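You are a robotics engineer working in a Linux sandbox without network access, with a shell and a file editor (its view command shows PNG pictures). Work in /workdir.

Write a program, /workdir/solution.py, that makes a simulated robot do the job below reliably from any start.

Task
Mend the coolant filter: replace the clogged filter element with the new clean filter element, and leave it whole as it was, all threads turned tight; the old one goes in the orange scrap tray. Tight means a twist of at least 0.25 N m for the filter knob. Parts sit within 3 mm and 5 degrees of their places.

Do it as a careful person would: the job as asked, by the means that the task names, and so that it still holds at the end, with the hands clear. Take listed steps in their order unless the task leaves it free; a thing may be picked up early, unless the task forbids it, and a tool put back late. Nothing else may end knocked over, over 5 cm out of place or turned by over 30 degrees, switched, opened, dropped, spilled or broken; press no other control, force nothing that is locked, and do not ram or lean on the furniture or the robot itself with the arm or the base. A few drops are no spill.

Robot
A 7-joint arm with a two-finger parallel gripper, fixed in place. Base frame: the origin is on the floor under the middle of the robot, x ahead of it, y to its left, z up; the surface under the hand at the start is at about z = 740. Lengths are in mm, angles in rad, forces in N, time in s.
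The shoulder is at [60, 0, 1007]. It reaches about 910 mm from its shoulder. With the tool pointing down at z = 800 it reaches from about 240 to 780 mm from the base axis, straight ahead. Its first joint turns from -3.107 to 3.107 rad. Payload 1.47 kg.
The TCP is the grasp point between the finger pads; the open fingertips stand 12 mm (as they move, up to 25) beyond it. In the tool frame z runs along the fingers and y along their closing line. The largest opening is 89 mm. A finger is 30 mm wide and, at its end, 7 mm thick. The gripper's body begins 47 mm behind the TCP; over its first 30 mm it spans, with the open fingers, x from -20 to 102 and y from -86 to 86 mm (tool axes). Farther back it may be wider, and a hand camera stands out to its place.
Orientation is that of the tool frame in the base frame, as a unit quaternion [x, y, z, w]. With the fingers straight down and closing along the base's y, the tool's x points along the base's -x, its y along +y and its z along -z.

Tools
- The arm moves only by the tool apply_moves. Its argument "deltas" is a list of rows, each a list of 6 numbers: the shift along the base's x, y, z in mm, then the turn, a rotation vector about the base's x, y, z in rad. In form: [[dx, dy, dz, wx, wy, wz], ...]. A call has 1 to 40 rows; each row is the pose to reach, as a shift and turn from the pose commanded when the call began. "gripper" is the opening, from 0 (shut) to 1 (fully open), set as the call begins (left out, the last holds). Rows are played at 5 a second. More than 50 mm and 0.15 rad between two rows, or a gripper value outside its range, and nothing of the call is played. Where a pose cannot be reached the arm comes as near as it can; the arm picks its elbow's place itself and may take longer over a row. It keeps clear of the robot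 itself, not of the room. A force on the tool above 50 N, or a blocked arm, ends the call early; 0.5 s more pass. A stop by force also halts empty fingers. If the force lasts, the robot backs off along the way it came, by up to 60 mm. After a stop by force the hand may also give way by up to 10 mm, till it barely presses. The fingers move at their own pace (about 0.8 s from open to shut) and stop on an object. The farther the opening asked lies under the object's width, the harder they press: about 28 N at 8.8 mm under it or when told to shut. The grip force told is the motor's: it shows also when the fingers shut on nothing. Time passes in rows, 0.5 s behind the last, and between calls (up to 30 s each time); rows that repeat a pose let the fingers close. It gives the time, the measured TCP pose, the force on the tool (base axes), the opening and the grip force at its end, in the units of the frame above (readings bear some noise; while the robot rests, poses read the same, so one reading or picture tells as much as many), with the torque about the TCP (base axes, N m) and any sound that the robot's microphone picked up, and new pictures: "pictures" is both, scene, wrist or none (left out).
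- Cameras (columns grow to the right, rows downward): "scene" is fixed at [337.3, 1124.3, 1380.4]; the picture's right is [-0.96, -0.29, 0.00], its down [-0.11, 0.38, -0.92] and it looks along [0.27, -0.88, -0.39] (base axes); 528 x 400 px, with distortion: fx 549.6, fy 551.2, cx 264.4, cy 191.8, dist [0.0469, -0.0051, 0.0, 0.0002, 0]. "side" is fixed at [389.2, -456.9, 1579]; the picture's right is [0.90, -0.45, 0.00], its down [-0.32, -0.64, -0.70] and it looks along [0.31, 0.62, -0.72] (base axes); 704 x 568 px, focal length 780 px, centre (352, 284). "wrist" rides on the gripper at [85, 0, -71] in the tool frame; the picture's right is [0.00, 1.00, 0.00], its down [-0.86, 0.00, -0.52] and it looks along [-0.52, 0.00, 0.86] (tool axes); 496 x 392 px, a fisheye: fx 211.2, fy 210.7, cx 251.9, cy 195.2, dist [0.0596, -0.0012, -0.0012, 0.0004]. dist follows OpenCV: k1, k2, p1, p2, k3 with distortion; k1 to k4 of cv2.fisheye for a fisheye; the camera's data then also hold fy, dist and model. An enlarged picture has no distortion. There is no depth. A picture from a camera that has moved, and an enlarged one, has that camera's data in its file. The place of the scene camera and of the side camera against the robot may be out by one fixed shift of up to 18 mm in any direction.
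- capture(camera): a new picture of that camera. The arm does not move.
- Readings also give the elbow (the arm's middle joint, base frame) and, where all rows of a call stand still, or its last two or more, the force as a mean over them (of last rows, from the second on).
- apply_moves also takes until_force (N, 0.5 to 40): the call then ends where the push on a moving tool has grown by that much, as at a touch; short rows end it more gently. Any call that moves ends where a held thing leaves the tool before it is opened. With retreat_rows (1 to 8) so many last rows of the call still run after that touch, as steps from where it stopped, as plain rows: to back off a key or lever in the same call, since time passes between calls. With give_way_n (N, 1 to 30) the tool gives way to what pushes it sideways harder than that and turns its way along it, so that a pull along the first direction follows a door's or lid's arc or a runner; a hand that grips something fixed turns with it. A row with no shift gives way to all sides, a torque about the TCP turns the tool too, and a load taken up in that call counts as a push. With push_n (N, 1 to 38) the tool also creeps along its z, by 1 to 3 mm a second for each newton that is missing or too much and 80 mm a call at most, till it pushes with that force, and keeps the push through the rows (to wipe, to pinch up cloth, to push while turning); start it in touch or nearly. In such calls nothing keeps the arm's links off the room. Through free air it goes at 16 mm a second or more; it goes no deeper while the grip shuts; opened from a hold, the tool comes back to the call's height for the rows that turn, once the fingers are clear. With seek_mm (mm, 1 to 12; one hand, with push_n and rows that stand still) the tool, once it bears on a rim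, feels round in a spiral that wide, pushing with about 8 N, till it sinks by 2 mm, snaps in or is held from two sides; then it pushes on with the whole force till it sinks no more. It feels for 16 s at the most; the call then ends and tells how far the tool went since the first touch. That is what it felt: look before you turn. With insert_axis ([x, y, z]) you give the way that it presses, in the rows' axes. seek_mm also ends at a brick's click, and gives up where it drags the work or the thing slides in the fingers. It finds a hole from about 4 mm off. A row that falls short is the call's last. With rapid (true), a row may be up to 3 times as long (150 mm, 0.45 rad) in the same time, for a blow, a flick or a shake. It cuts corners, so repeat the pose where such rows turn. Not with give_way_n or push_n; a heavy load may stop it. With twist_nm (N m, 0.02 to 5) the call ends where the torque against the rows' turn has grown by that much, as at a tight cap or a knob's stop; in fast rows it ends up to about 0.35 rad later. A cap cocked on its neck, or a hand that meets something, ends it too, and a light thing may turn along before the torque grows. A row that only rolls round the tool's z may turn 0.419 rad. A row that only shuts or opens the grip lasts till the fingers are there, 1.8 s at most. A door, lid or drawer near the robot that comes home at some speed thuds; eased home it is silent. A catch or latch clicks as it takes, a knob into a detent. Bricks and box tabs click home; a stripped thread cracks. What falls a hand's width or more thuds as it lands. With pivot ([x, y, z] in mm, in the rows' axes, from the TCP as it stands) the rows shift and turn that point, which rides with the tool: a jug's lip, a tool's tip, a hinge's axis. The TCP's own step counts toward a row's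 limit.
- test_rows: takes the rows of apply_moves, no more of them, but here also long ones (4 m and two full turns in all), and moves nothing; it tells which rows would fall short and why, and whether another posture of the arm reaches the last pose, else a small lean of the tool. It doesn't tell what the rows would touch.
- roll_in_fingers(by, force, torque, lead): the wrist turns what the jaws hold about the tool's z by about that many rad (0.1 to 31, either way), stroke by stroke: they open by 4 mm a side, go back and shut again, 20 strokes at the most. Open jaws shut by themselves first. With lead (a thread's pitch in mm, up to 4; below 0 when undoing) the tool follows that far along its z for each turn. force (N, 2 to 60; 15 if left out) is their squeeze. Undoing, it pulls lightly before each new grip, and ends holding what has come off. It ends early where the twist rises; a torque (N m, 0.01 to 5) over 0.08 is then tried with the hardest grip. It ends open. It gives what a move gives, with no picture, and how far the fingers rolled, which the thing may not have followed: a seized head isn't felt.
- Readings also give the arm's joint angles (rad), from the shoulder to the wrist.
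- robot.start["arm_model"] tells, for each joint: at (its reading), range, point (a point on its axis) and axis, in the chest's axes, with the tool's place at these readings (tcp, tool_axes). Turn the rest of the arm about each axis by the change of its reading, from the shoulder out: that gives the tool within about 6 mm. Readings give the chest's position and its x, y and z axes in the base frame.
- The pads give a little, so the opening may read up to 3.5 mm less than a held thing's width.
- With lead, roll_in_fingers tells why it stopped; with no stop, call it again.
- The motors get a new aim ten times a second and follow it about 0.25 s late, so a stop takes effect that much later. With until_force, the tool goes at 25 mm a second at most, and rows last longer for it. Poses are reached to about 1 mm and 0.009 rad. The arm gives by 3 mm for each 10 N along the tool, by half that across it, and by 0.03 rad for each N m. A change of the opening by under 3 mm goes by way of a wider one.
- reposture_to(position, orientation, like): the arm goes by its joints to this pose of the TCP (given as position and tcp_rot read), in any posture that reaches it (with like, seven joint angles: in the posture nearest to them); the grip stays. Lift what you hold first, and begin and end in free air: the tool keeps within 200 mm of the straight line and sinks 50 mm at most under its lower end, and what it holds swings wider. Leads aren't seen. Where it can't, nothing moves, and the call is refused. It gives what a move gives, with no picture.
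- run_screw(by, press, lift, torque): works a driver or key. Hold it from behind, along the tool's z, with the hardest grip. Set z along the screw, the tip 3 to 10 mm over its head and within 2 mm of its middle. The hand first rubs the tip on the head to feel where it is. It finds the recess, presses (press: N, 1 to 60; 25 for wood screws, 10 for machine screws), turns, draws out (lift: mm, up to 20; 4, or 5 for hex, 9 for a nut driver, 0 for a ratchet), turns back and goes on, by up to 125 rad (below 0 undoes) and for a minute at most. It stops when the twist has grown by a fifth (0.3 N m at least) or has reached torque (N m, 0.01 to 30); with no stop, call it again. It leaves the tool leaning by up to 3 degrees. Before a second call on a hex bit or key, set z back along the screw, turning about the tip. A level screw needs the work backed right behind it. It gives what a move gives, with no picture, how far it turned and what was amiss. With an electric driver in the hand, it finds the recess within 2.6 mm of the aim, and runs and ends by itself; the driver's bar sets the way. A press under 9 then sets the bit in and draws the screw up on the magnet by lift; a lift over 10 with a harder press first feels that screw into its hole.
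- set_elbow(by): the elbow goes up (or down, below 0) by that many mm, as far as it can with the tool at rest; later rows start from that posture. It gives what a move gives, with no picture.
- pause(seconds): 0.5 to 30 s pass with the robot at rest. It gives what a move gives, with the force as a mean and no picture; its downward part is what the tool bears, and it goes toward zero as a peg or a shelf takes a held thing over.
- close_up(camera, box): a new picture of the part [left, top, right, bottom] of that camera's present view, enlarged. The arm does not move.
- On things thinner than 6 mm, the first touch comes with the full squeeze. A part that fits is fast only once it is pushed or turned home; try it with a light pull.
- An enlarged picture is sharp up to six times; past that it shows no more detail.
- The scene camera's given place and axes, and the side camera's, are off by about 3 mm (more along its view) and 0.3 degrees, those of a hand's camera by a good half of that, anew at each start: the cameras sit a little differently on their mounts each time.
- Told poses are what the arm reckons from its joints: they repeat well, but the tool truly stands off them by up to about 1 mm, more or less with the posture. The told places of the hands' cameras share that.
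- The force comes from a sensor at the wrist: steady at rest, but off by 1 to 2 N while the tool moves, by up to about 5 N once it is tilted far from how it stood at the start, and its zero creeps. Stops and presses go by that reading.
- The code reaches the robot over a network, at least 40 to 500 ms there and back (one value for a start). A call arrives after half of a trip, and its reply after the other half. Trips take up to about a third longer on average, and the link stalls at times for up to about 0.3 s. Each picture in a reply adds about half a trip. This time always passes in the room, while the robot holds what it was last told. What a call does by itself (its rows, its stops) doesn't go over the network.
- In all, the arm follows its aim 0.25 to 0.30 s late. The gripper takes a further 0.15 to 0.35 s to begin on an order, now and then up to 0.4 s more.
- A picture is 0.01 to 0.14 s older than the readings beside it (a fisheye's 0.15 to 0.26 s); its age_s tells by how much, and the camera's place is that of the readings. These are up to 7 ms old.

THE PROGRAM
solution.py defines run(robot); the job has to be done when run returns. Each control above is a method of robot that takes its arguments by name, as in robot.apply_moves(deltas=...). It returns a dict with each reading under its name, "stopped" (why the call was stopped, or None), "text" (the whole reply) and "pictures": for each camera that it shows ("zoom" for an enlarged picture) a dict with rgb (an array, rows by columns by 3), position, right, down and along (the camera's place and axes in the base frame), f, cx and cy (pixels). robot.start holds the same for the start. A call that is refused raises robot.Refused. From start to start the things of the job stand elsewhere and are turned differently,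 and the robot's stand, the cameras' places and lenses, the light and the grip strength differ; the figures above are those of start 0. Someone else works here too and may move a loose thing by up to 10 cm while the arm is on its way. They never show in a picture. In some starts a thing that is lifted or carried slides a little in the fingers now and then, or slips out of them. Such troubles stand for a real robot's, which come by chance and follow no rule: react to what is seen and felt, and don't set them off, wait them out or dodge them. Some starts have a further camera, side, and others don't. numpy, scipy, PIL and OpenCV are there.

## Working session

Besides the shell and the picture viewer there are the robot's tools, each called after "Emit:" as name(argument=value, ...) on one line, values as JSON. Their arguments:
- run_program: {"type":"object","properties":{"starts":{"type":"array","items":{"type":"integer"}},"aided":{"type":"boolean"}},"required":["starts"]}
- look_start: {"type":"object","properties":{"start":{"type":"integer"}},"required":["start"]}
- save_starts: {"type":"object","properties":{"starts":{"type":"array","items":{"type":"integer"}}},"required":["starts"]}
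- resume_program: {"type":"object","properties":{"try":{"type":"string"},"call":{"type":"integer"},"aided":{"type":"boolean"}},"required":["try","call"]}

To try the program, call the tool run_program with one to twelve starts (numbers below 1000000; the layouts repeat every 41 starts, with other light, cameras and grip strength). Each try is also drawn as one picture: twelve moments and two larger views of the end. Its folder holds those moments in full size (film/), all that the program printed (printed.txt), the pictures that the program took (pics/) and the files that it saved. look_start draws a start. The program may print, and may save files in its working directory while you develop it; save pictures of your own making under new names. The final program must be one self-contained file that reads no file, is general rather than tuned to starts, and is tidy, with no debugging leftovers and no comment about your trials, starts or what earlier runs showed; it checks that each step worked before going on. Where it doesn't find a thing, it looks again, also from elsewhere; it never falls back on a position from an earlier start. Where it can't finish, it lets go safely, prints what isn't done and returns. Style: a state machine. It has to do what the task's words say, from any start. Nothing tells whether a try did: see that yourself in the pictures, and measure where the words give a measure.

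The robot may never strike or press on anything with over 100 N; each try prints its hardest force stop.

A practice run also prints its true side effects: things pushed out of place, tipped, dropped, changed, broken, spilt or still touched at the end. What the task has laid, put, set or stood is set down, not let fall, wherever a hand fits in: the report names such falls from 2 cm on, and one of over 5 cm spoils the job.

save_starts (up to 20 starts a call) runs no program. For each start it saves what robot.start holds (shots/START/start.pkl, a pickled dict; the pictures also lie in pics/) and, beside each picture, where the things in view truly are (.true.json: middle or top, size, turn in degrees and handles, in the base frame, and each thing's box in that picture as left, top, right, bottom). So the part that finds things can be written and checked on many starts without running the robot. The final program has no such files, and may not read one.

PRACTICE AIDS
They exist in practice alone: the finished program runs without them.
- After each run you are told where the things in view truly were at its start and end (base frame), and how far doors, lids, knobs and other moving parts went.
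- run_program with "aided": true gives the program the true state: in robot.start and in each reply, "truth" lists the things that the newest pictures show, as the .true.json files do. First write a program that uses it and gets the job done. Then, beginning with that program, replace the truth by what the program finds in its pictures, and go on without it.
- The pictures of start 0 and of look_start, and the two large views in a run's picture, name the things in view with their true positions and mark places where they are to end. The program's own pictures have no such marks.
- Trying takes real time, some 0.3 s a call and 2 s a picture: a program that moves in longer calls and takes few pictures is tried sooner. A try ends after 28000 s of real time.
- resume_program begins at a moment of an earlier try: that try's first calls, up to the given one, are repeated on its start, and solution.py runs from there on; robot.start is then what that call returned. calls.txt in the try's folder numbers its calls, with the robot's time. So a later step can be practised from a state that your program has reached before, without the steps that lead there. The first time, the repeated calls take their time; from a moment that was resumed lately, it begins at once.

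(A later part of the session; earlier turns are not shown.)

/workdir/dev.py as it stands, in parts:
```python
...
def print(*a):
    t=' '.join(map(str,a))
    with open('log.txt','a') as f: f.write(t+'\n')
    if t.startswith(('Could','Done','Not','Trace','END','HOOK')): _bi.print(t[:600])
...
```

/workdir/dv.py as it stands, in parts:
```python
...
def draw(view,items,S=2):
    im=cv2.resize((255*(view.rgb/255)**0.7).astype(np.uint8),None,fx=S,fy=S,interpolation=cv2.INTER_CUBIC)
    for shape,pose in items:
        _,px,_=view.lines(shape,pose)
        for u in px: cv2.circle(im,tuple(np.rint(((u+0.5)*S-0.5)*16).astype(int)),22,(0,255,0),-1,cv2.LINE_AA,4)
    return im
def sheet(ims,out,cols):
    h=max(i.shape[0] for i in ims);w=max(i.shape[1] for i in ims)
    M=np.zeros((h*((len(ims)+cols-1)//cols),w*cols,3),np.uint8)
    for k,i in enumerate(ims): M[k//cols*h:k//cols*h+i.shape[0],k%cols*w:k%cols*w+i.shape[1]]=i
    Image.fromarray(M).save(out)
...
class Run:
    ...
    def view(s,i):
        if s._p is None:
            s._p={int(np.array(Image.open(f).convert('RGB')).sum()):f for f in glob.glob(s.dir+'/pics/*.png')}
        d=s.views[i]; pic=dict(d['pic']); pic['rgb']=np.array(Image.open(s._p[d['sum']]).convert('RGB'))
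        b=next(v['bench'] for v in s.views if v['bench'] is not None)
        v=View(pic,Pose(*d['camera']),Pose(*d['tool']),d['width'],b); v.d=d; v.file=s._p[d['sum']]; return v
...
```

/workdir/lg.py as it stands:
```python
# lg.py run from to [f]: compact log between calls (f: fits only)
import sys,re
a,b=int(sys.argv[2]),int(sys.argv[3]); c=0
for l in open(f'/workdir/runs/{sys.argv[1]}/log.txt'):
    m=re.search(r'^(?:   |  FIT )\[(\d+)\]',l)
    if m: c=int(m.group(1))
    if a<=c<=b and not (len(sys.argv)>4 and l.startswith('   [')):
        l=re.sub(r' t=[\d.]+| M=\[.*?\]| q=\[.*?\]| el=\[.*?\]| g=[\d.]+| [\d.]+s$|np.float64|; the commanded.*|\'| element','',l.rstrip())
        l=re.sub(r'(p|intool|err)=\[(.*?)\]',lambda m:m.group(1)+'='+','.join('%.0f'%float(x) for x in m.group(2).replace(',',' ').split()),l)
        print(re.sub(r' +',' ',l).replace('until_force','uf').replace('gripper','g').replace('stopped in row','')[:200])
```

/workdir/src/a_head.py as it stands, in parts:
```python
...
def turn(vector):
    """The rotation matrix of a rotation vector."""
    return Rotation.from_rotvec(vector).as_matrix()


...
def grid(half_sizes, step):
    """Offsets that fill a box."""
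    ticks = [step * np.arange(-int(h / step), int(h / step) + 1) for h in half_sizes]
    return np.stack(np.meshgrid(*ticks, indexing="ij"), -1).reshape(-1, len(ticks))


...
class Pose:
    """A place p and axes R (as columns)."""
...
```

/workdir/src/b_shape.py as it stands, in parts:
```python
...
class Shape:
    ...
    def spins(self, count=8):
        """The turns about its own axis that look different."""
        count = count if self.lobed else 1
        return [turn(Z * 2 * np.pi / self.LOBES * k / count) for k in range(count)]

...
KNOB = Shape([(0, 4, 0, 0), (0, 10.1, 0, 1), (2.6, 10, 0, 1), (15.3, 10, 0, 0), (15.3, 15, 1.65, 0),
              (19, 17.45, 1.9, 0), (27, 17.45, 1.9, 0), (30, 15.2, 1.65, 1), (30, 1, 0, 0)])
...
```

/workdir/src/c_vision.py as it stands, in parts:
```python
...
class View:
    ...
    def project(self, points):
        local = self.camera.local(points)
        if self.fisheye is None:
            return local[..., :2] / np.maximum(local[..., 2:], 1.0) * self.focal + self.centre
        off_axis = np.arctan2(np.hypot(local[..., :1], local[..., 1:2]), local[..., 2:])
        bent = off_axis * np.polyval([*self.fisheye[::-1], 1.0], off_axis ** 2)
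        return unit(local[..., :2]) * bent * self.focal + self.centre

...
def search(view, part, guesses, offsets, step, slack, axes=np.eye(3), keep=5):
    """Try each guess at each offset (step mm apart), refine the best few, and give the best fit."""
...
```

Emit:
run_program(starts=[164,166,167,169,171,173,175,177,179,181,182,183], aided=true)

```text
start 164: the program ran to its end; ended at 798 s after 327 calls; force stops 0; side effects: none; picture: runs/025_start164/film.png
truly, at the start (base frame, mm): clean filter element middle [621.0, 6.0, 775.0], turned 100.0 degrees; filter bowl middle [730.0, 30.0, 817.0], turned -90.0 degrees; filter knob middle [729.0, 30.0, 873.0], turned -90.0 degrees; orange scrap tray top [648.0, 258.0, 744.0], turned -55.0 degrees
truly, at the end (base frame, mm): clean filter element middle [730.0, 31.0, 811.0], turned 118.0 degrees; filter bowl middle [730.0, 30.0, 817.0], turned 20.0 degrees; filter knob middle [731.0, 31.0, 873.0], turned 150.0 degrees; clogged filter element middle [648.0, 261.0, 779.0], turned -63.0 degrees; orange scrap tray top [648.0, 258.0, 744.0], turned -55.0 degrees
HOOK dropped knob foot [-34.08   8.83  20.72]
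Could not unscrew the knob and set it aside: a move was stopped: None
HOOK dropped bowl foot [-8.01 -4.95 12.75]
Could not lift off the bowl: a move was stopped: None
HOOK dropped clean element foot [-21.72  -5.26  12.85]
Could not fit the clean element: a move was stopped: None
Done: the element is changed, the old one is in the tray, the knob bears 0.59 N m.
END INSPECT {'REMOVE_KNOB': 1, 'REMOVE_BOWL': 1, 'FIT_ELEMENT': 1}

start 166: the program ran to its end; ended at 885 s after 305 calls; force stops 0; side effects: none; picture: runs/025_start166/film.png
truly, at the start (base frame, mm): clean filter element middle [444.0, -83.0, 775.0], turned -170.0 degrees; filter bowl middle [680.0, -20.0, 817.0], turned -90.0 degrees; filter knob middle [679.0, -20.0, 873.0], turned -90.0 degrees; orange scrap tray top [565.0, 181.0, 744.0], turned -99.0 degrees
truly, at the end (base frame, mm): clean filter element middle [680.0, -20.0, 811.0], turned -165.0 degrees; filter bowl middle [680.0, -20.0, 817.0], turned -76.0 degrees; filter knob middle [681.0, -21.0, 873.0], turned 37.0 degrees; clogged filter element middle [568.0, 185.0, 779.0], turned -78.0 degrees; orange scrap tray top [566.0, 183.0, 744.0], turned -99.0 degrees; scrap tray middle [566.0, 183.0, 757.0], turned -99.0 degrees
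HOOK dropped knob foot [-42.71   0.18  20.61]
Could not unscrew the knob and set it aside: a move was stopped: None
HOOK dropped bowl foot [ 0. -0. 13.]
Could not put the bowl back: a move was stopped: None
HOOK dropped knob foot [-24.45   6.59  21.74]
Could not start the knob on its thread: a move was stopped: None
Done: the element is changed, the old one is in the tray, the knob bears 0.43 N m.
END INSPECT {'REMOVE_KNOB': 1, 'FIT_BOWL': 1, 'START_KNOB': 1}

start 167: the program ran to its end; ended at 3736 s after 1447 calls; force stops 0; side effects: none; picture: runs/025_start167/film.png
truly, at the start (base frame, mm): clean filter element middle [703.0, 88.0, 775.0], turned 47.0 degrees; filter bowl middle [630.0, 30.0, 817.0], turned -90.0 degrees; filter knob middle [629.0, 30.0, 873.0], turned -90.0 degrees; orange scrap tray top [511.0, 286.0, 744.0], turned -80.0 degrees; scrap tray middle [511.0, 286.0, 757.0], turned -80.0 degrees
truly, at the end (base frame, mm): clean filter element middle [703.0, 88.0, 775.0], turned 47.0 degrees; filter bowl middle [630.0, 30.0, 817.0], turned -90.0 degrees; filter knob middle [562.0, 22.0, 755.0], turned -53.0 degrees; orange scrap tray top [511.0, 286.0, 744.0], turned -80.0 degrees; scrap tray middle [511.0, 286.0, 757.0], turned -80.0 degrees
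HOOK dropped knob foot [-10.21  -0.41  20.14]
Could not unscrew the knob and set it aside: a move was stopped: None
Could not unscrew the knob and set it aside: the knob is out of reach
Could not unscrew the knob and set it aside: the knob is out of reach
Could not unscrew the knob and set it aside: the knob is out of reach
Could not unscrew the knob and set it aside: the knob is out of reach
Could not unscrew the knob and set it aside: the knob is out of reach
Could not unscrew the knob and set it aside: the hand does not get to the knob
Could not unscrew the knob and set it aside: the knob is out of reach
Could not unscrew the knob and set it aside: the knob is out of reach
Could not unscrew the knob and set it aside: the knob is nowhere to be seen
Could not unscrew the knob and set it aside: the knob is nowhere to be seen
Could not unscrew the knob and set it aside: the knob is nowhere to be seen
Not done: unscrew the knob and set it aside; lift off the bowl; put the clogged element in the scrap tray; fit the clean element; put the bowl back; start the knob on its thread; screw the knob down; make sure that the knob is tight; look the work over
END REMOVE_KNOB {'REMOVE_KNOB': 12}

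start 169: the program ran to its end; ended at 822 s after 281 calls; force stops 0; side effects: none; picture: runs/025_start169/film.png
truly, at the start (base frame, mm): clean filter element middle [489.0, 82.0, 775.0], turned -140.0 degrees; filter bowl middle [630.0, 80.0, 817.0], turned -90.0 degrees; filter knob middle [629.0, 80.0, 873.0], turned -90.0 degrees; orange scrap tray top [645.0, 328.0, 744.0], turned -103.0 degrees; scrap tray middle [645.0, 328.0, 757.0], turned -103.0 degrees
truly, at the end (base frame, mm): clean filter element middle [630.0, 80.0, 811.0], turned -140.0 degrees; filter bowl middle [630.0, 81.0, 817.0], turned -82.0 degrees; filter knob middle [631.0, 80.0, 873.0], turned 78.0 degrees; clogged filter element middle [644.0, 332.0, 779.0], turned -74.0 degrees; orange scrap tray top [645.0, 328.0, 744.0], turned -103.0 degrees
HOOK dropped knob foot [-1.68 -0.47  5.41]
Could not unscrew the knob and set it aside: the arm fell short of a pose
HOOK dropped clogged element foot [ -0.14   0.26 -21.29]
Could not put the clogged element in the scrap tray: the clogged element slipped out of the fingers
HOOK dropped clean element foot [  0.    0.  -21.6]
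Could not fit the clean element: the clean element slipped out of the fingers
Done: the element is changed, the old one is in the tray, the knob bears 0.45 N m.
END INSPECT {'REMOVE_KNOB': 1, 'SCRAP_ELEMENT': 1, 'FIT_ELEMENT': 1}

start 171: the program ran to its end; ended at 1161 s after 429 calls; force stops 0; side effects: none; picture: runs/025_start171/film.png
truly, at the start (base frame, mm): clean filter element middle [460.0, 59.0, 775.0], turned -159.0 degrees; filter bowl middle [630.0, 130.0, 817.0], turned -90.0 degrees; filter knob middle [629.0, 130.0, 873.0], turned -90.0 degrees; orange scrap tray top [614.0, 378.0, 744.0], turned -80.0 degrees
truly, at the end (base frame, mm): clean filter element middle [630.0, 131.0, 811.0], turned -35.0 degrees; filter bowl middle [630.0, 130.0, 817.0], turned 110.0 degrees; filter knob middle [629.0, 129.0, 873.0], turned -57.0 degrees; clogged filter element middle [617.0, 379.0, 779.0], turned -74.0 degrees; orange scrap tray top [614.0, 378.0, 744.0], turned -80.0 degrees
HOOK dropped bowl foot [-25.15 -42.75  12.76]
Could not lift off the bowl: a move was stopped: None
HOOK dropped bowl foot [ 2.54 -8.52 13.  ]
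Could not put the bowl back: a move was stopped: None
HOOK dropped knob foot [-7.49  2.46 20.55]
Could not start the knob on its thread: a move was stopped: None
Done: the element is changed, the old one is in the tray, the knob bears 0.46 N m.
END INSPECT {'REMOVE_BOWL': 1, 'FIT_BOWL': 1, 'START_KNOB': 1}

start 173: the program ran to its end; ended at 874 s after 352 calls; force stops 0; side effects: none; picture: runs/025_start173/film.png
truly, at the start (base frame, mm): clean filter element middle [704.0, -123.0, 775.0], turned -150.0 degrees; filter bowl middle [680.0, 130.0, 817.0], turned -90.0 degrees; filter knob middle [679.0, 130.0, 873.0], turned -90.0 degrees; orange scrap tray top [564.0, 311.0, 744.0], turned -118.0 degrees
truly, at the end (base frame, mm): clean filter element middle [679.0, 131.0, 811.0], turned -119.0 degrees; filter bowl middle [680.0, 130.0, 817.0], turned -92.0 degrees; filter knob middle [679.0, 131.0, 873.0], turned -124.0 degrees; clogged filter element middle [563.0, 317.0, 779.0], turned -72.0 degrees; orange scrap tray top [564.0, 311.0, 744.0], turned -118.0 degrees
HOOK dropped knob foot [-11.39  -0.28  20.83]
Could not unscrew the knob and set it aside: a move was stopped: None
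HOOK dropped bowl foot [0. 0. 7.]
Could not put the bowl back: a move was stopped: None
HOOK dropped knob foot [0. 0. 7.]
Could not start the knob on its thread: a move was stopped: None
Done: the element is changed, the old one is in the tray, the knob bears 0.42 N m.
END INSPECT {'REMOVE_KNOB': 1, 'FIT_BOWL': 1, 'START_KNOB': 1}

start 175: the program ran to its end; ended at 1089 s after 387 calls; force stops 0; side effects: none; picture: runs/025_start175/film.png
truly, at the start (base frame, mm): clean filter element middle [644.0, -45.0, 775.0], turned -89.0 degrees; filter bowl middle [630.0, 130.0, 817.0], turned -90.0 degrees; filter knob middle [629.0, 130.0, 873.0], turned -90.0 degrees; orange scrap tray top [515.0, 335.0, 744.0], turned -115.0 degrees
truly, at the end (base frame, mm): clean filter element middle [629.0, 130.0, 811.0], turned -74.0 degrees; filter bowl middle [631.0, 130.0, 817.0], turned -88.0 degrees; filter knob middle [631.0, 130.0, 873.0], turned 88.0 degrees; clogged filter element middle [520.0, 338.0, 779.0], turned -75.0 degrees; orange scrap tray top [515.0, 335.0, 744.0], turned -115.0 degrees
HOOK dropped knob foot [-37.5   -2.57  19.41]
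Could not unscrew the knob and set it aside: a move was stopped: None
HOOK dropped bowl foot [-0.04  0.08 13.21]
Could not lift off the bowl: the bowl slipped out of the fingers
HOOK dropped clean element foot [  0.    0.  -12.8]
Could not fit the clean element: the clean element slipped out of the fingers
Could not fit the clean element: the clean element is out of reach
Done: the element is changed, the old one is in the tray, the knob bears 0.44 N m.
END INSPECT {'REMOVE_KNOB': 1, 'REMOVE_BOWL': 1, 'FIT_ELEMENT': 2}

start 177: the program ran to its end; ended at 809 s after 307 calls; force stops 0; side effects: none; picture: runs/025_start177/film.png
truly, at the start (base frame, mm): clean filter element middle [439.0, -93.0, 775.0], turned 28.0 degrees; filter bowl middle [630.0, 80.0, 817.0], turned -90.0 degrees; filter knob middle [629.0, 80.0, 873.0], turned -90.0 degrees; orange scrap tray top [562.0, 290.0, 744.0], turned -55.0 degrees; scrap tray middle [562.0, 290.0, 757.0], turned -55.0 degrees
truly, at the end (base frame, mm): clean filter element middle [629.0, 80.0, 811.0], turned 57.0 degrees; filter bowl middle [630.0, 81.0, 817.0], turned -93.0 degrees; filter knob middle [630.0, 79.0, 873.0], turned 11.0 degrees; clogged filter element middle [563.0, 294.0, 766.0], turned 170.0 degrees; orange scrap tray top [562.0, 290.0, 744.0], turned -55.0 degrees
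HOOK dropped bowl foot [ 0.23 -0.31 -6.57]
Could not lift off the bowl: the bowl slipped out of the fingers
HOOK dropped clogged element foot [-7.21 23.17 12.71]
Could not put the clogged element in the scrap tray: a move was stopped: None
HOOK dropped clean element foot [  0.     0.   -24.46]
Could not fit the clean element: the clean element slipped out of the fingers
Done: the element is changed, the old one is in the tray, the knob bears 0.49 N m.
END INSPECT {'REMOVE_BOWL': 1, 'SCRAP_ELEMENT': 1, 'FIT_ELEMENT': 1}

start 179: the program ran to its end; ended at 1284 s after 484 calls; force stops 0; side effects: none; picture: runs/025_start179/film.png
truly, at the start (base frame, mm): clean filter element middle [566.0, -49.0, 775.0], turned 84.0 degrees; filter bowl middle [630.0, 130.0, 817.0], turned -90.0 degrees; filter knob middle [629.0, 130.0, 873.0], turned -90.0 degrees; orange scrap tray top [456.0, 244.0, 744.0], turned -102.0 degrees; scrap tray middle [456.0, 244.0, 757.0], turned -102.0 degrees
truly, at the end (base frame, mm): clean filter element middle [630.0, 131.0, 811.0], turned 84.0 degrees; filter bowl middle [630.0, 130.0, 817.0], turned -114.0 degrees; filter knob middle [631.0, 130.0, 873.0], turned 91.0 degrees; clogged filter element middle [456.0, 249.0, 779.0], turned -73.0 degrees; orange scrap tray top [456.0, 244.0, 744.0], turned -102.0 degrees; scrap tray middle [456.0, 244.0, 757.0], turned -102.0 degrees
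HOOK dropped knob foot [ 0.67 -0.49  4.12]
Could not unscrew the knob and set it aside: the arm fell short of a pose
Could not get clear after a setback: the knob slipped out of the fingers
Could not unscrew the knob and set it aside: the arm fell short of a pose
HOOK dropped clean element foot [-3.91 -6.78 12.99]
Could not fit the clean element: a move was stopped: None
Could not fit the clean element: the clean element is out of reach
Could not fit the clean element: the clean element is out of reach
HOOK dropped bowl foot [  7.27 -24.18  12.97]
Could not put the bowl back: a move was stopped: None
Could not put the bowl back: a move was stopped: stopped in row 10: the held thing left the tool; the commanded pose is now the measured one
Done: the element is changed, the old one is in the tray, the knob bears 0.53 N m.
END INSPECT {'REMOVE_KNOB': 3, 'FIT_ELEMENT': 3, 'FIT_BOWL': 2}

start 181: the program ran to its end; ended at 1098 s after 430 calls; force stops 0; side effects: none; picture: runs/025_start181/film.png
truly, at the start (base frame, mm): clean filter element middle [557.0, 164.0, 775.0], turned 71.0 degrees; filter bowl middle [680.0, 80.0, 817.0], turned -90.0 degrees; filter knob middle [679.0, 80.0, 873.0], turned -90.0 degrees; orange scrap tray top [666.0, 289.0, 744.0], turned -91.0 degrees
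truly, at the end (base frame, mm): clean filter element middle [680.0, 80.0, 811.0], turned 64.0 degrees; filter bowl middle [680.0, 80.0, 817.0], turned -158.0 degrees; filter knob middle [681.0, 79.0, 873.0], turned 47.0 degrees; clogged filter element middle [664.0, 289.0, 779.0], turned -72.0 degrees; orange scrap tray top [666.0, 289.0, 744.0], turned -91.0 degrees
HOOK dropped knob foot [-25.53  -7.71  20.51]
Could not unscrew the knob and set it aside: a move was stopped: None
HOOK dropped clogged element foot [  0.28  -0.03 -11.46]
Could not put the clogged element in the scrap tray: the clogged element slipped out of the fingers
HOOK dropped clean element foot [ 0.  0. 13.]
Could not fit the clean element: a move was stopped: None
Could not put the bowl back: a move was stopped: stopped in row 9: the held thing left the tool; the commanded pose is now the measured one
Could not start the knob on its thread: the fingers have not closed on the knob, or on more than it
Done: the element is changed, the old one is in the tray, the knob bears 0.47 N m.
END INSPECT {'REMOVE_KNOB': 1, 'SCRAP_ELEMENT': 1, 'FIT_ELEMENT': 1, 'FIT_BOWL': 1, 'START_KNOB': 1}

start 182: the program ran to its end; ended at 1128 s after 379 calls; force stops 0; side effects: none; picture: runs/025_start182/film.png
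truly, at the start (base frame, mm): clean filter element middle [485.0, -239.0, 775.0], turned 54.0 degrees; filter bowl middle [630.0, -20.0, 817.0], turned -90.0 degrees; filter knob middle [629.0, -20.0, 873.0], turned -90.0 degrees; orange scrap tray top [498.0, 225.0, 744.0], turned -107.0 degrees; scrap tray middle [498.0, 225.0, 757.0], turned -107.0 degrees
truly, at the end (base frame, mm): clean filter element middle [630.0, -20.0, 811.0], turned 76.0 degrees; filter bowl middle [630.0, -20.0, 817.0], turned -90.0 degrees; filter knob middle [631.0, -20.0, 873.0], turned 68.0 degrees; clogged filter element middle [497.0, 224.0, 779.0], turned -55.0 degrees; orange scrap tray top [498.0, 225.0, 744.0], turned -107.0 degrees; scrap tray middle [498.0, 225.0, 757.0], turned -107.0 degrees
HOOK dropped knob foot [-12.03  -0.12  19.92]
Could not unscrew the knob and set it aside: a move was stopped: None
HOOK dropped bowl foot [ -3.97 -22.62  13.26]
Could not lift off the bowl: a move was stopped: None
HOOK dropped bowl foot [ 0.04  0.06 -2.62]
Could not put the bowl back: the bowl slipped out of the fingers
Done: the element is changed, the old one is in the tray, the knob bears 0.42 N m.
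END INSPECT {'REMOVE_KNOB': 1, 'REMOVE_BOWL': 1, 'FIT_BOWL': 1}

start 183: the program ran to its end; ended at 832 s after 327 calls; force stops 0; side effects: none; picture: runs/025_start183/film.png
truly, at the start (base frame, mm): clean filter element middle [680.0, -100.0, 775.0], turned 162.0 degrees; filter bowl middle [730.0, 80.0, 817.0], turned -90.0 degrees; filter knob middle [729.0, 80.0, 873.0], turned -90.0 degrees; orange scrap tray top [612.0, 258.0, 744.0], turned -69.0 degrees
truly, at the end (base frame, mm): clean filter element middle [730.0, 80.0, 811.0], turned -178.0 degrees; filter bowl middle [729.0, 80.0, 817.0], turned -98.0 degrees; filter knob middle [729.0, 80.0, 873.0], turned -69.0 degrees; clogged filter element middle [612.0, 260.0, 779.0], turned -72.0 degrees; orange scrap tray top [612.0, 258.0, 744.0], turned -69.0 degrees
HOOK dropped bowl foot [ 0.07 -0.3  13.38]
Could not lift off the bowl: the bowl slipped out of the fingers
HOOK dropped clean element foot [0. 0. 7.]
Could not fit the clean element: a move was stopped: None
HOOK dropped knob foot [-21.2   -3.02  20.71]
Could not start the knob on its thread: a move was stopped: None
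Done: the element is changed, the old one is in the tray, the knob bears 0.42 N m.
END INSPECT {'REMOVE_BOWL': 1, 'FIT_ELEMENT': 1, 'START_KNOB': 1}
```

```bash
cd /workdir; python3 lg.py 025_start167 50 420 | grep -v "sup=0.[0-5]\|TRAY\|w=88\|w=89" | cut -c1-160 | head -70; grep -B6 "have not closed" runs/025_start181/log.txt | sed -E 's/ t=[0-9.]+| M=\[[^]]*\]| q=\[[^]]*\]| el=\[[^]]*\]//g' | cut -c1-220
```

```text
 [50] roll_in_fingers {by: -31, force: 20, torque: 1.0, lead: -1.25} p=630,30,905 F=[0.1, 0.0, -0.6] w=36.7 q7=-3.063 fingers rolled: -8.029 strokes: 4 stopped:
 [51] 2 {g: 0.28} p=630,30,904 F=[0.0, 0.3, -0.5] w=36.7 q7=-3.063
 [52] 24 {uf: 18} p=630,29,912 F=[0.0, -0.2, -0.7] w=36.5 q7=-0.396
 [53] 23 {uf: 18} p=630,30,919 F=[0.0, 0.2, -0.8] w=36.5 q7=2.339
 [54] 7 {uf: 18} p=630,30,921 F=[-0.1, 0.1, -0.9] w=36.5 q7=2.923
 FIT [55] knob n=24 p=629,31,902 ax=[0.05 0.02 1. ] tilt=2.9 sup=0.79 col=0.73 intool=0,1,19 lean=-2.7 err=0,-1,0 ttilt=2
 [56] 3 p=621,30,921 F=[0.2, 0.3, -0.7] w=36.5 q7=2.686
 [57] 2 {g: 0.48} p=621,30,921 F=[-0.1, 0.3, -0.4] w=42.1 q7=2.686 heard: thud
 [58] pause {seconds: 1} p=621,30,921 F=[-0.1, 0.3, -0.4] w=42.1 q7=2.686
HOOK dropped knob foot [-10.21 -0.41 20.14]
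 [59] 2 {g: (0.28)} p=621,30,921 F=[-0.1, 0.3, -0.4] w=25.1 q7=2.686
Could not unscrew the knob and set it aside: a move was stopped: None
== RECOVER call=59
 [60] 3 p=621,30,921 F=[-0.1, 0.3, -0.4] w=25.1 q7=2.686
 [61] 2 {g: 0.62} p=621,30,921 F=[0.0, 0.1, -0.4] w=55.1 q7=2.686
 [62] 2 {uf: 15} p=621,30,921 F=[-0.1, 0.1, -0.5] w=55.1 q7=2.686
== REMOVE_KNOB call=62
 FIT [69] knob n=424 p=662,-26,738 ax=[ 0.95 -0.02 0.31] tilt=72.2 sup=0.66 col=0.76 intool=-38,82,453 lean=103.3 err=100,-48,-17 ttilt=180
 FIT [77] knob n=424 p=640,596,779 ax=[-0.01 0.48 0.88] tilt=28.6 sup=0.60 col=0.87 intool=-284,-740,149 lean=21.8 err=78,574,24 ttilt=180
 FIT [78] knob n=424 p=692,592,781 ax=[-0. 0.49 0.87] tilt=29.1 sup=0.63 col=0.98 intool=-239,-750,173 lean=21.9 err=130,570,26 ttilt=180
 FIT [79] knob n=424 p=569,591,781 ax=[-0. 0.48 0.88] tilt=28.8 sup=0.64 col=0.91 intool=-339,-714,112 lean=22.0 err=7,569,26 ttilt=180
 FIT [102] knob n=424 p=584,27,781 ax=[0.89 0.01 0.46] tilt=62.4 sup=0.67 col=0.44 intool=-165,340,268 lean=85.7 err=22,5,26 ttilt=180
 [108] 15 {g: (0.55)} p=664,549,927 F=[-0.2, 0.7, 0.0] w=48.9 q7=-1.302
 [109] 6 {g: (0.55)} p=663,550,836 F=[0.0, 0.5, -0.2] w=48.9 q7=-1.487
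 [111] 6 p=663,549,927 F=[-0.1, 0.3, 0.0] w=48.9 q7=-1.302
 FIT [118] knob n=424 p=663,-26,736 ax=[ 0.95 -0.03 0.3 ] tilt=72.8 sup=0.63 col=0.75 intool=-38,82,456 lean=103.8 err=101,-48,-19 ttilt=180
 FIT [126] knob n=424 p=582,592,780 ax=[-0. 0.48 0.88] tilt=28.7 sup=0.61 col=0.71 intool=-331,-718,121 lean=22.1 err=20,570,25 ttilt=180
 FIT [127] knob n=424 p=673,592,780 ax=[-0. 0.48 0.88] tilt=28.7 sup=0.61 col=0.87 intool=-257,-744,166 lean=22.2 err=111,570,25 ttilt=180
 FIT [129] knob n=424 p=951,220,833 ax=[-0.83 0.24 -0.51] tilt=120.4 sup=0.74 col=0.77 intool=91,-469,315 lean=-89.1 err=389,198,78 ttilt=180
Could not unscrew the knob and set it aside: the knob is out of reach
== RECOVER call=129
== REMOVE_KNOB call=131
 FIT [144] knob n=424 p=580,592,779 ax=[-0.01 0.48 0.88] tilt=28.9 sup=0.63 col=0.74 intool=-333,-717,120 lean=21.5 err=18,570,24 ttilt=180
 FIT [145] knob n=424 p=669,593,780 ax=[-0.01 0.49 0.87] tilt=29.1 sup=0.62 col=0.81 intool=-260,-744,164 lean=21.5 err=107,571,25 ttilt=180
 FIT [149] knob n=424 p=700,92,756 ax=[-0.93 0.32 -0.19] tilt=100.7 sup=0.62 col=0.29 intool=-122,-273,276 lean=-69.6 err=138,70,1 ttilt=180
 [151] reposture_to {position: [516.7836238313378, 215.7189980964826, 1057.0], like: [0.44085946775184637, 0.2, 0.0, 1.7, 0.0, 1.3, 0.0005538330141816594], orie
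 FIT [164] knob n=424 p=659,600,776 ax=[-0. 0.51 0.86] tilt=30.7 sup=0.67 col=0.74 intool=-297,-826,194 lean=13.6 err=97,578,21 ttilt=180
 FIT [166] knob n=424 p=585,42,779 ax=[ 0.89 -0. 0.45] tilt=63.2 sup=0.65 col=0.44 intool=-94,-313,313 lean=90.5 err=23,20,24 ttilt=180
 FIT [167] knob n=424 p=510,442,863 ax=[-0. 0.49 0.87] tilt=29.5 sup=0.60 col=0.59 intool=-287,-612,98 lean=14.4 err=-52,420,108 ttilt=180
 FIT [174] knob n=424 p=585,19,781 ax=[0.89 0.01 0.45] tilt=63.5 sup=0.66 col=0.47 intool=-167,346,267 lean=86.9 err=23,-3,26 ttilt=180
 [179] 14 {g: (0.55)} p=641,562,926 F=[0.0, 0.8, -0.3] w=48.9 q7=-1.03
 [180] 6 {g: (0.55)} p=640,562,837 F=[-0.1, 0.5, 0.0] w=48.9 q7=-1.127
 [182] 6 p=640,562,927 F=[0.0, 0.4, -0.4] w=48.9 q7=-1.016
 FIT [190] knob n=424 p=663,-26,736 ax=[ 0.96 -0.03 0.3 ] tilt=72.8 sup=0.67 col=0.76 intool=-38,81,456 lean=103.8 err=101,-48,-19 ttilt=180
 FIT [191] knob n=424 p=212,175,788 ax=[-0.86 -0.01 0.51] tilt=59.1 sup=0.60 col=0.59 intool=-380,-159,188 lean=-27.9 err=-350,153,33 ttilt=180
 FIT [195] knob n=424 p=591,592,781 ax=[-0. 0.49 0.87] tilt=29.0 sup=0.65 col=0.86 intool=-321,-721,125 lean=21.8 err=29,570,26 ttilt=180
 FIT [198] knob n=424 p=676,593,781 ax=[-0. 0.49 0.87] tilt=29.1 sup=0.63 col=0.96 intool=-252,-747,166 lean=21.9 err=114,571,26 ttilt=180
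 FIT [213] knob n=424 p=586,41,779 ax=[0.9 0. 0.43] tilt=64.5 sup=0.62 col=0.42 intool=-93,-313,314 lean=91.7 err=24,19,24 ttilt=180
 FIT [215] knob n=424 p=630,443,862 ax=[-0. 0.5 0.87] tilt=29.8 sup=0.60 col=0.96 intool=-200,-677,152 lean=14.2 err=68,421,107 ttilt=180
 FIT [217] knob n=424 p=500,442,862 ax=[-0. 0.5 0.87] tilt=29.7 sup=0.61 col=0.50 intool=-294,-607,95 lean=14.3 err=-62,420,107 ttilt=180
 FIT [222] knob n=424 p=586,23,776 ax=[ 0.88 -0. 0.47] tilt=61.9 sup=0.64 col=0.48 intool=-167,344,273 lean=85.2 err=24,1,21 ttilt=180
 FIT [224] knob n=424 p=634,90,789 ax=[ 0. 0.88 -0.48] tilt=118.8 sup=0.60 col=0.50 intool=-91,327,304 lean=160.0 err=72,68,34 ttilt=180
 [228] 14 {g: (0.55)} p=577,574,927 F=[-0.4, 0.7, -0.1] w=48.9 q7=-0.578
 [229] 5 {g: (0.55)} p=577,573,852 F=[-0.3, 0.4, -0.2] w=48.9 q7=-0.59
 [231] 5 p=578,574,927 F=[-0.2, 0.4, -0.4] w=48.9 q7=-0.572
 FIT [238] knob n=424 p=662,-26,737 ax=[ 0.96 -0.04 0.29] tilt=73.2 sup=0.61 col=0.76 intool=-40,82,454 lean=104.3 err=100,-48,-18 ttilt=180
 FIT [239] knob n=424 p=211,-88,788 ax=[-0.86 -0.02 0.52] tilt=58.9 sup=0.61 col=0.56 intool=-402,101,175 lean=-27.7 err=-351,-110,33 ttilt=180
 FIT [245] knob n=424 p=593,591,780 ax=[-0. 0.49 0.87] tilt=29.1 sup=0.63 col=0.70 intool=-321,-721,128 lean=21.8 err=31,569,25 ttilt=180
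 FIT [249] knob n=424 p=953,218,831 ax=[-0.82 0.25 -0.51] tilt=120.9 sup=0.75 col=0.71 intool=92,-467,318 lean=-89.8 err=391,196,76 ttilt=180
 [251] reposture_to {position: [516.7836238313378, 215.7189980964826, 1057.0], like: [0.44085946775184637, 0.2, 0.0, 1.7, 0.0, 1.3, 0.0005538330141816594], orie
 FIT [274] knob n=424 p=583,27,782 ax=[ 0.88 -0. 0.47] tilt=62.1 sup=0.61 col=0.49 intool=-164,339,268 lean=85.3 err=21,5,27 ttilt=180
 FIT [275] knob n=90 p=694,88,757 ax=[0.64 0.77 0.05] tilt=87.2 sup=0.60 col=0.37 intool=-73,370,352 lean=118.4 err=132,66,2 ttilt=180
 [279] 16 {g: (0.55)} p=661,-66,923 F=[-0.3, 0.0, -0.5] w=48.9 q7=-2.117
 [280] 6 {g: (0.55)} p=660,-66,834 F=[-0.4, 0.6, -0.7] w=48.9 q7=-2.217
 [282] 6 p=660,-65,923 F=[-0.2, 0.1, -0.5] w=48.9 q7=-2.11
 FIT [289] knob n=424 p=662,-26,737 ax=[ 0.96 -0.04 0.29] tilt=72.9 sup=0.64 col=0.74 intool=-39,83,455 lean=104.0 err=100,-48,-18 ttilt=180
 FIT [290] knob n=424 p=211,-88,788 ax=[-0.85 -0.01 0.52] tilt=58.8 sup=0.60 col=0.54 intool=-402,103,175 lean=-27.5 err=-351,-110,33 ttilt=180
 FIT [291] knob n=424 p=211,174,787 ax=[-0.86 -0.01 0.5 ] tilt=59.7 sup=0.60 col=0.57 intool=-381,-159,189 lean=-28.4 err=-351,152,32 ttilt=180
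 FIT [295] knob n=424 p=635,592,779 ax=[-0. 0.49 0.87] tilt=29.2 sup=0.61 col=0.84 intool=-289,-733,147 lean=22.0 err=73,570,24 ttilt=180
 FIT [296] knob n=424 p=576,592,779 ax=[-0.01 0.48 0.88] tilt=28.9 sup=0.62 col=0.72 intool=-337,-716,118 lean=21.8 err=14,570,24 ttilt=180
  FIT [346] knob n=8 p=[599.75 -91.26 755.5 ] ax=[-0.01 -0.01  1.  ] tilt=0.5 sup=0.92 col=0.82 intool=[ 0.17 -0.18 76.99] lean=-0.5 err=[-1.25 -1.26  0.5 ] ttilt=0 0.3s
   [347] 2  p=[599.8, -90.9, 818.0] F=[0.4, -0.2, 0.6] w=61.2 g=0.1 q7=-1.37
   [348] 12 {'until_force': 6} p=[599.7, -91.5, 773.1] F=[0.6, -0.2, 0.6] w=61.2 g=0.1 q7=-1.37
  FIT [349] knob n=8 p=[603.63 -91.22 759.47] ax=[-0.03 -0.01  1.  ] tilt=1.6 sup=0.14 col=0.00 intool=[ 1.35  3.57 13.79] lean=-0.8 err=[64.63 29.78  4.47] ttilt=0 0.4s
   [350] 2 {'gripper': 0.28} p=[599.8, -91.5, 773.4] F=[0.5, -0.4, 0.5] w=25.2 g=0.0 q7=-1.37
   [351] 2 {'gripper': 0.7} p=[599.8, -91.4, 773.4] F=[0.5, -0.4, 0.6] w=62.0 g=0.1 q7=-1.37
Could not start the knob on its thread: the fingers have not closed on the knob, or on more than it
```

```bash
cd /workdir && python3 lg.py 025_start167 62 108 f | awk '{print}' | grep -E "err=-?[0-9]{1,2},-?[0-9]{1,2}," | cut -c1-160 | head -30; cat > t23.py <<'E'
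from dv import *
r=Run('025_start167'); ims=[]; T=Pose([562,22,755],turn(np.pi*Y))
for i,d in enumerate(r.views):
    if 62<d['call']<108:
        v=r.view(i); px=v.project(T.p)
        if d['pic'].get('model')=='fisheye' and d['call']<70: ims.append(cv2.resize(draw(v,[],2),None,fx=.56,fy=.56)); continue
        if d['pic'].get('model')!='fisheye' and (px>60).all() and (px<v.size-60).all():
            f=search(v,knob,[Pose(T.p,T.R@s) for s in KNOB.spins()],grid([8,8,2],2),2,[5,5,5,.05,.05,.3])
            print(d['call'],px,v.size,f.pose.p,'%.2f %.2f'%(f.support,f.colour))
            im=draw(v,[(KNOB,f.pose)],2); ims.append(cv2.resize(im,(560,560),interpolation=cv2.INTER_AREA))
sheet(ims[:6],'v/s.png',3)
E
python3 t23.py
```

```text
 FIT [66] knob n=90 p=607,-25,763 ax=[ 0.01 -1. 0.04] tilt=88.0 sup=0.48 col=0.63 intool=-72,76,404 lean=-34.7 err=45,-47,8 ttilt=180
 FIT [66] knob n=424 p=580,-9,860 ax=[-0.98 0. -0.19] tilt=101.0 sup=0.51 col=0.61 intool=-44,57,308 lean=-69.9 err=18,-31,105 ttilt=180
 FIT [67] knob n=90 p=603,89,757 ax=[-0. -1. -0.08] tilt=94.6 sup=0.49 col=0.72 intool=-70,-38,412 lean=-99.3 err=41,67,2 ttilt=180
 FIT [67] knob n=424 p=582,77,850 ax=[-0.99 -0.04 -0.17] tilt=99.5 sup=0.46 col=0.59 intool=-40,-27,321 lean=-68.4 err=20,55,95 ttilt=180
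 FIT [68] knob n=90 p=657,84,761 ax=[0.87 0.03 0.49] tilt=60.6 sup=0.46 col=0.78 intool=-22,-28,437 lean=91.7 err=95,62,6 ttilt=180
 FIT [68] knob n=424 p=656,84,766 ax=[0.86 0.01 0.51] tilt=59.6 sup=0.46 col=0.81 intool=-21,-27,431 lean=90.7 err=94,62,11 ttilt=180
 FIT [69] knob n=90 p=659,-25,747 ax=[ 0.94 -0.01 0.35] tilt=69.8 sup=0.55 col=0.74 intool=-36,81,444 lean=100.9 err=97,-47,-8 ttilt=180
 FIT [75] knob n=90 p=654,-32,762 ax=[-0. 0.96 0.29] tilt=72.9 sup=0.49 col=0.77 intool=-127,-142,266 lean=-11.8 err=92,-54,7 ttilt=180
 FIT [75] knob n=424 p=648,-57,837 ax=[ 0.99 -0. 0.12] tilt=83.1 sup=0.51 col=0.69 intool=-86,-117,203 lean=113.8 err=86,-79,82 ttilt=180
 FIT [76] knob n=90 p=607,-17,752 ax=[0. 0.92 0.39] tilt=67.1 sup=0.47 col=0.64 intool=-174,-143,249 lean=-2.8 err=45,-39,-3 ttilt=180
 FIT [76] knob n=424 p=604,-23,764 ax=[0.32 0.51 0.8 ] tilt=36.9 sup=0.38 col=0.75 intool=-168,-136,238 lean=42.6 err=42,-45,9 ttilt=180
 FIT [84] knob n=90 p=603,91,752 ax=[ 0.01 -0.93 0.38] tilt=67.8 sup=0.53 col=1.00 intool=-200,147,233 lean=-14.1 err=41,69,-3 ttilt=180
 FIT [84] knob n=424 p=603,91,748 ax=[-0.05 -0.97 0.25] tilt=75.3 sup=0.50 col=1.00 intool=-202,147,236 lean=-29.1 err=41,69,-7 ttilt=180
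 FIT [85] knob n=90 p=656,93,759 ax=[-0.03 -0.89 0.45] tilt=63.2 sup=0.47 col=0.84 intool=-155,168,253 lean=-10.5 err=94,71,4 ttilt=180
 FIT [85] knob n=424 p=650,117,824 ax=[-0.99 -0. -0.13] tilt=97.4 sup=0.47 col=0.88 intool=-118,143,200 lean=-67.0 err=88,95,69 ttilt=180
 FIT [94] knob n=90 p=597,77,757 ax=[ 0.9 -0.01 0.44] tilt=64.2 sup=0.49 col=0.72 intool=-112,-350,328 lean=91.5 err=35,55,2 ttilt=180
 FIT [94] knob n=424 p=557,15,846 ax=[ 0.86 -0.03 0.51] tilt=59.1 sup=0.49 col=0.82 intool=-66,-276,251 lean=86.5 err=-5,-7,91 ttilt=180
 FIT [95] knob n=90 p=600,-34,758 ax=[0.04 0.96 0.27] tilt=74.2 sup=0.45 col=0.65 intool=-58,-256,359 lean=-29.0 err=38,-56,3 ttilt=180
 FIT [95] knob n=424 p=598,-33,766 ax=[ 0.01 -0.92 -0.38] tilt=112.5 sup=0.56 col=0.59 intool=-56,-257,351 lean=158.8 err=36,-55,11 ttilt=180
 FIT [97] knob n=90 p=660,1,757 ax=[-0.04 0.92 0.39] tilt=67.2 sup=0.57 col=0.73 intool=-31,-319,376 lean=-22.4 err=98,-21,2 ttilt=180
 FIT [97] knob n=424 p=653,2,767 ax=[ 0.46 -0.73 -0.51] tilt=120.8 sup=0.52 col=0.78 intool=-32,-316,364 lean=154.6 err=91,-20,12 ttilt=180
 FIT [102] knob n=90 p=598,5,752 ax=[ 0.91 -0. 0.42] tilt=65.4 sup=0.54 col=0.60 intool=-183,365,290 lean=88.9 err=36,-17,-3 ttilt=180
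 FIT [102] knob n=424 p=584,27,781 ax=[0.89 0.01 0.46] tilt=62.4 sup=0.67 col=0.44 intool=-165,340,268 lean=85.7 err=22,5,26 ttilt=180
 FIT [103] knob n=90 p=603,95,756 ax=[-0.01 -0.91 0.41] tilt=66.0 sup=0.47 col=0.67 intool=-126,303,321 lean=-26.0 err=41,73,1 ttilt=180
 FIT [103] knob n=424 p=590,104,778 ax=[ 0.02 0.9 -0.43] tilt=115.7 sup=0.51 col=0.62 intool=-117,288,300 lean=155.8 err=28,82,23 ttilt=180
 FIT [104] knob n=90 p=659,93,756 ax=[-0.03 -0.93 0.38] tilt=67.9 sup=0.59 col=0.77 intool=-92,343,341 lean=-29.0 err=97,71,1 ttilt=180
 FIT [104] knob n=424 p=652,75,761 ax=[-0. 0.88 -0.47] tilt=117.8 sup=0.53 col=0.55 intool=-104,351,328 lean=158.7 err=90,53,6 ttilt=180
 FIT [105] knob n=90 p=650,93,757 ax=[-0.01 -0.91 0.41] tilt=65.7 sup=0.55 col=0.76 intool=-97,337,337 lean=-25.7 err=88,71,2 ttilt=180
 FIT [105] knob n=424 p=643,97,770 ax=[-0.07 0.88 -0.48] tilt=118.5 sup=0.47 col=0.79 intool=-92,329,324 lean=162.3 err=81,75,15 ttilt=180
66 [126.49 366.27] [496 496] [561.51  22.   756.74] 0.86 0.39
67 [394.13 391.24] [496 496] [561.26  21.93 758.04] 0.85 0.40
76 [196.65 375.69] [496 496] [562.    24.52 752.13] 0.38 0.82
84 [360.6  416.59] [496 496] [562.  22. 755.] 0.00 0.00
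94 [423.01 275.22] [496 496] [561.31  20.8  759.66] 0.88 0.52
95 [253.57 404.97] [496 496] [561.63  20.95 759.54] 0.88 0.44
102 [115.15 247.49] [496 496] [558.04  26.6  762.05] 0.85 0.48
103 [265.76 411.22] [496 496] [557.91  26.91 762.44] 0.85 0.47
```

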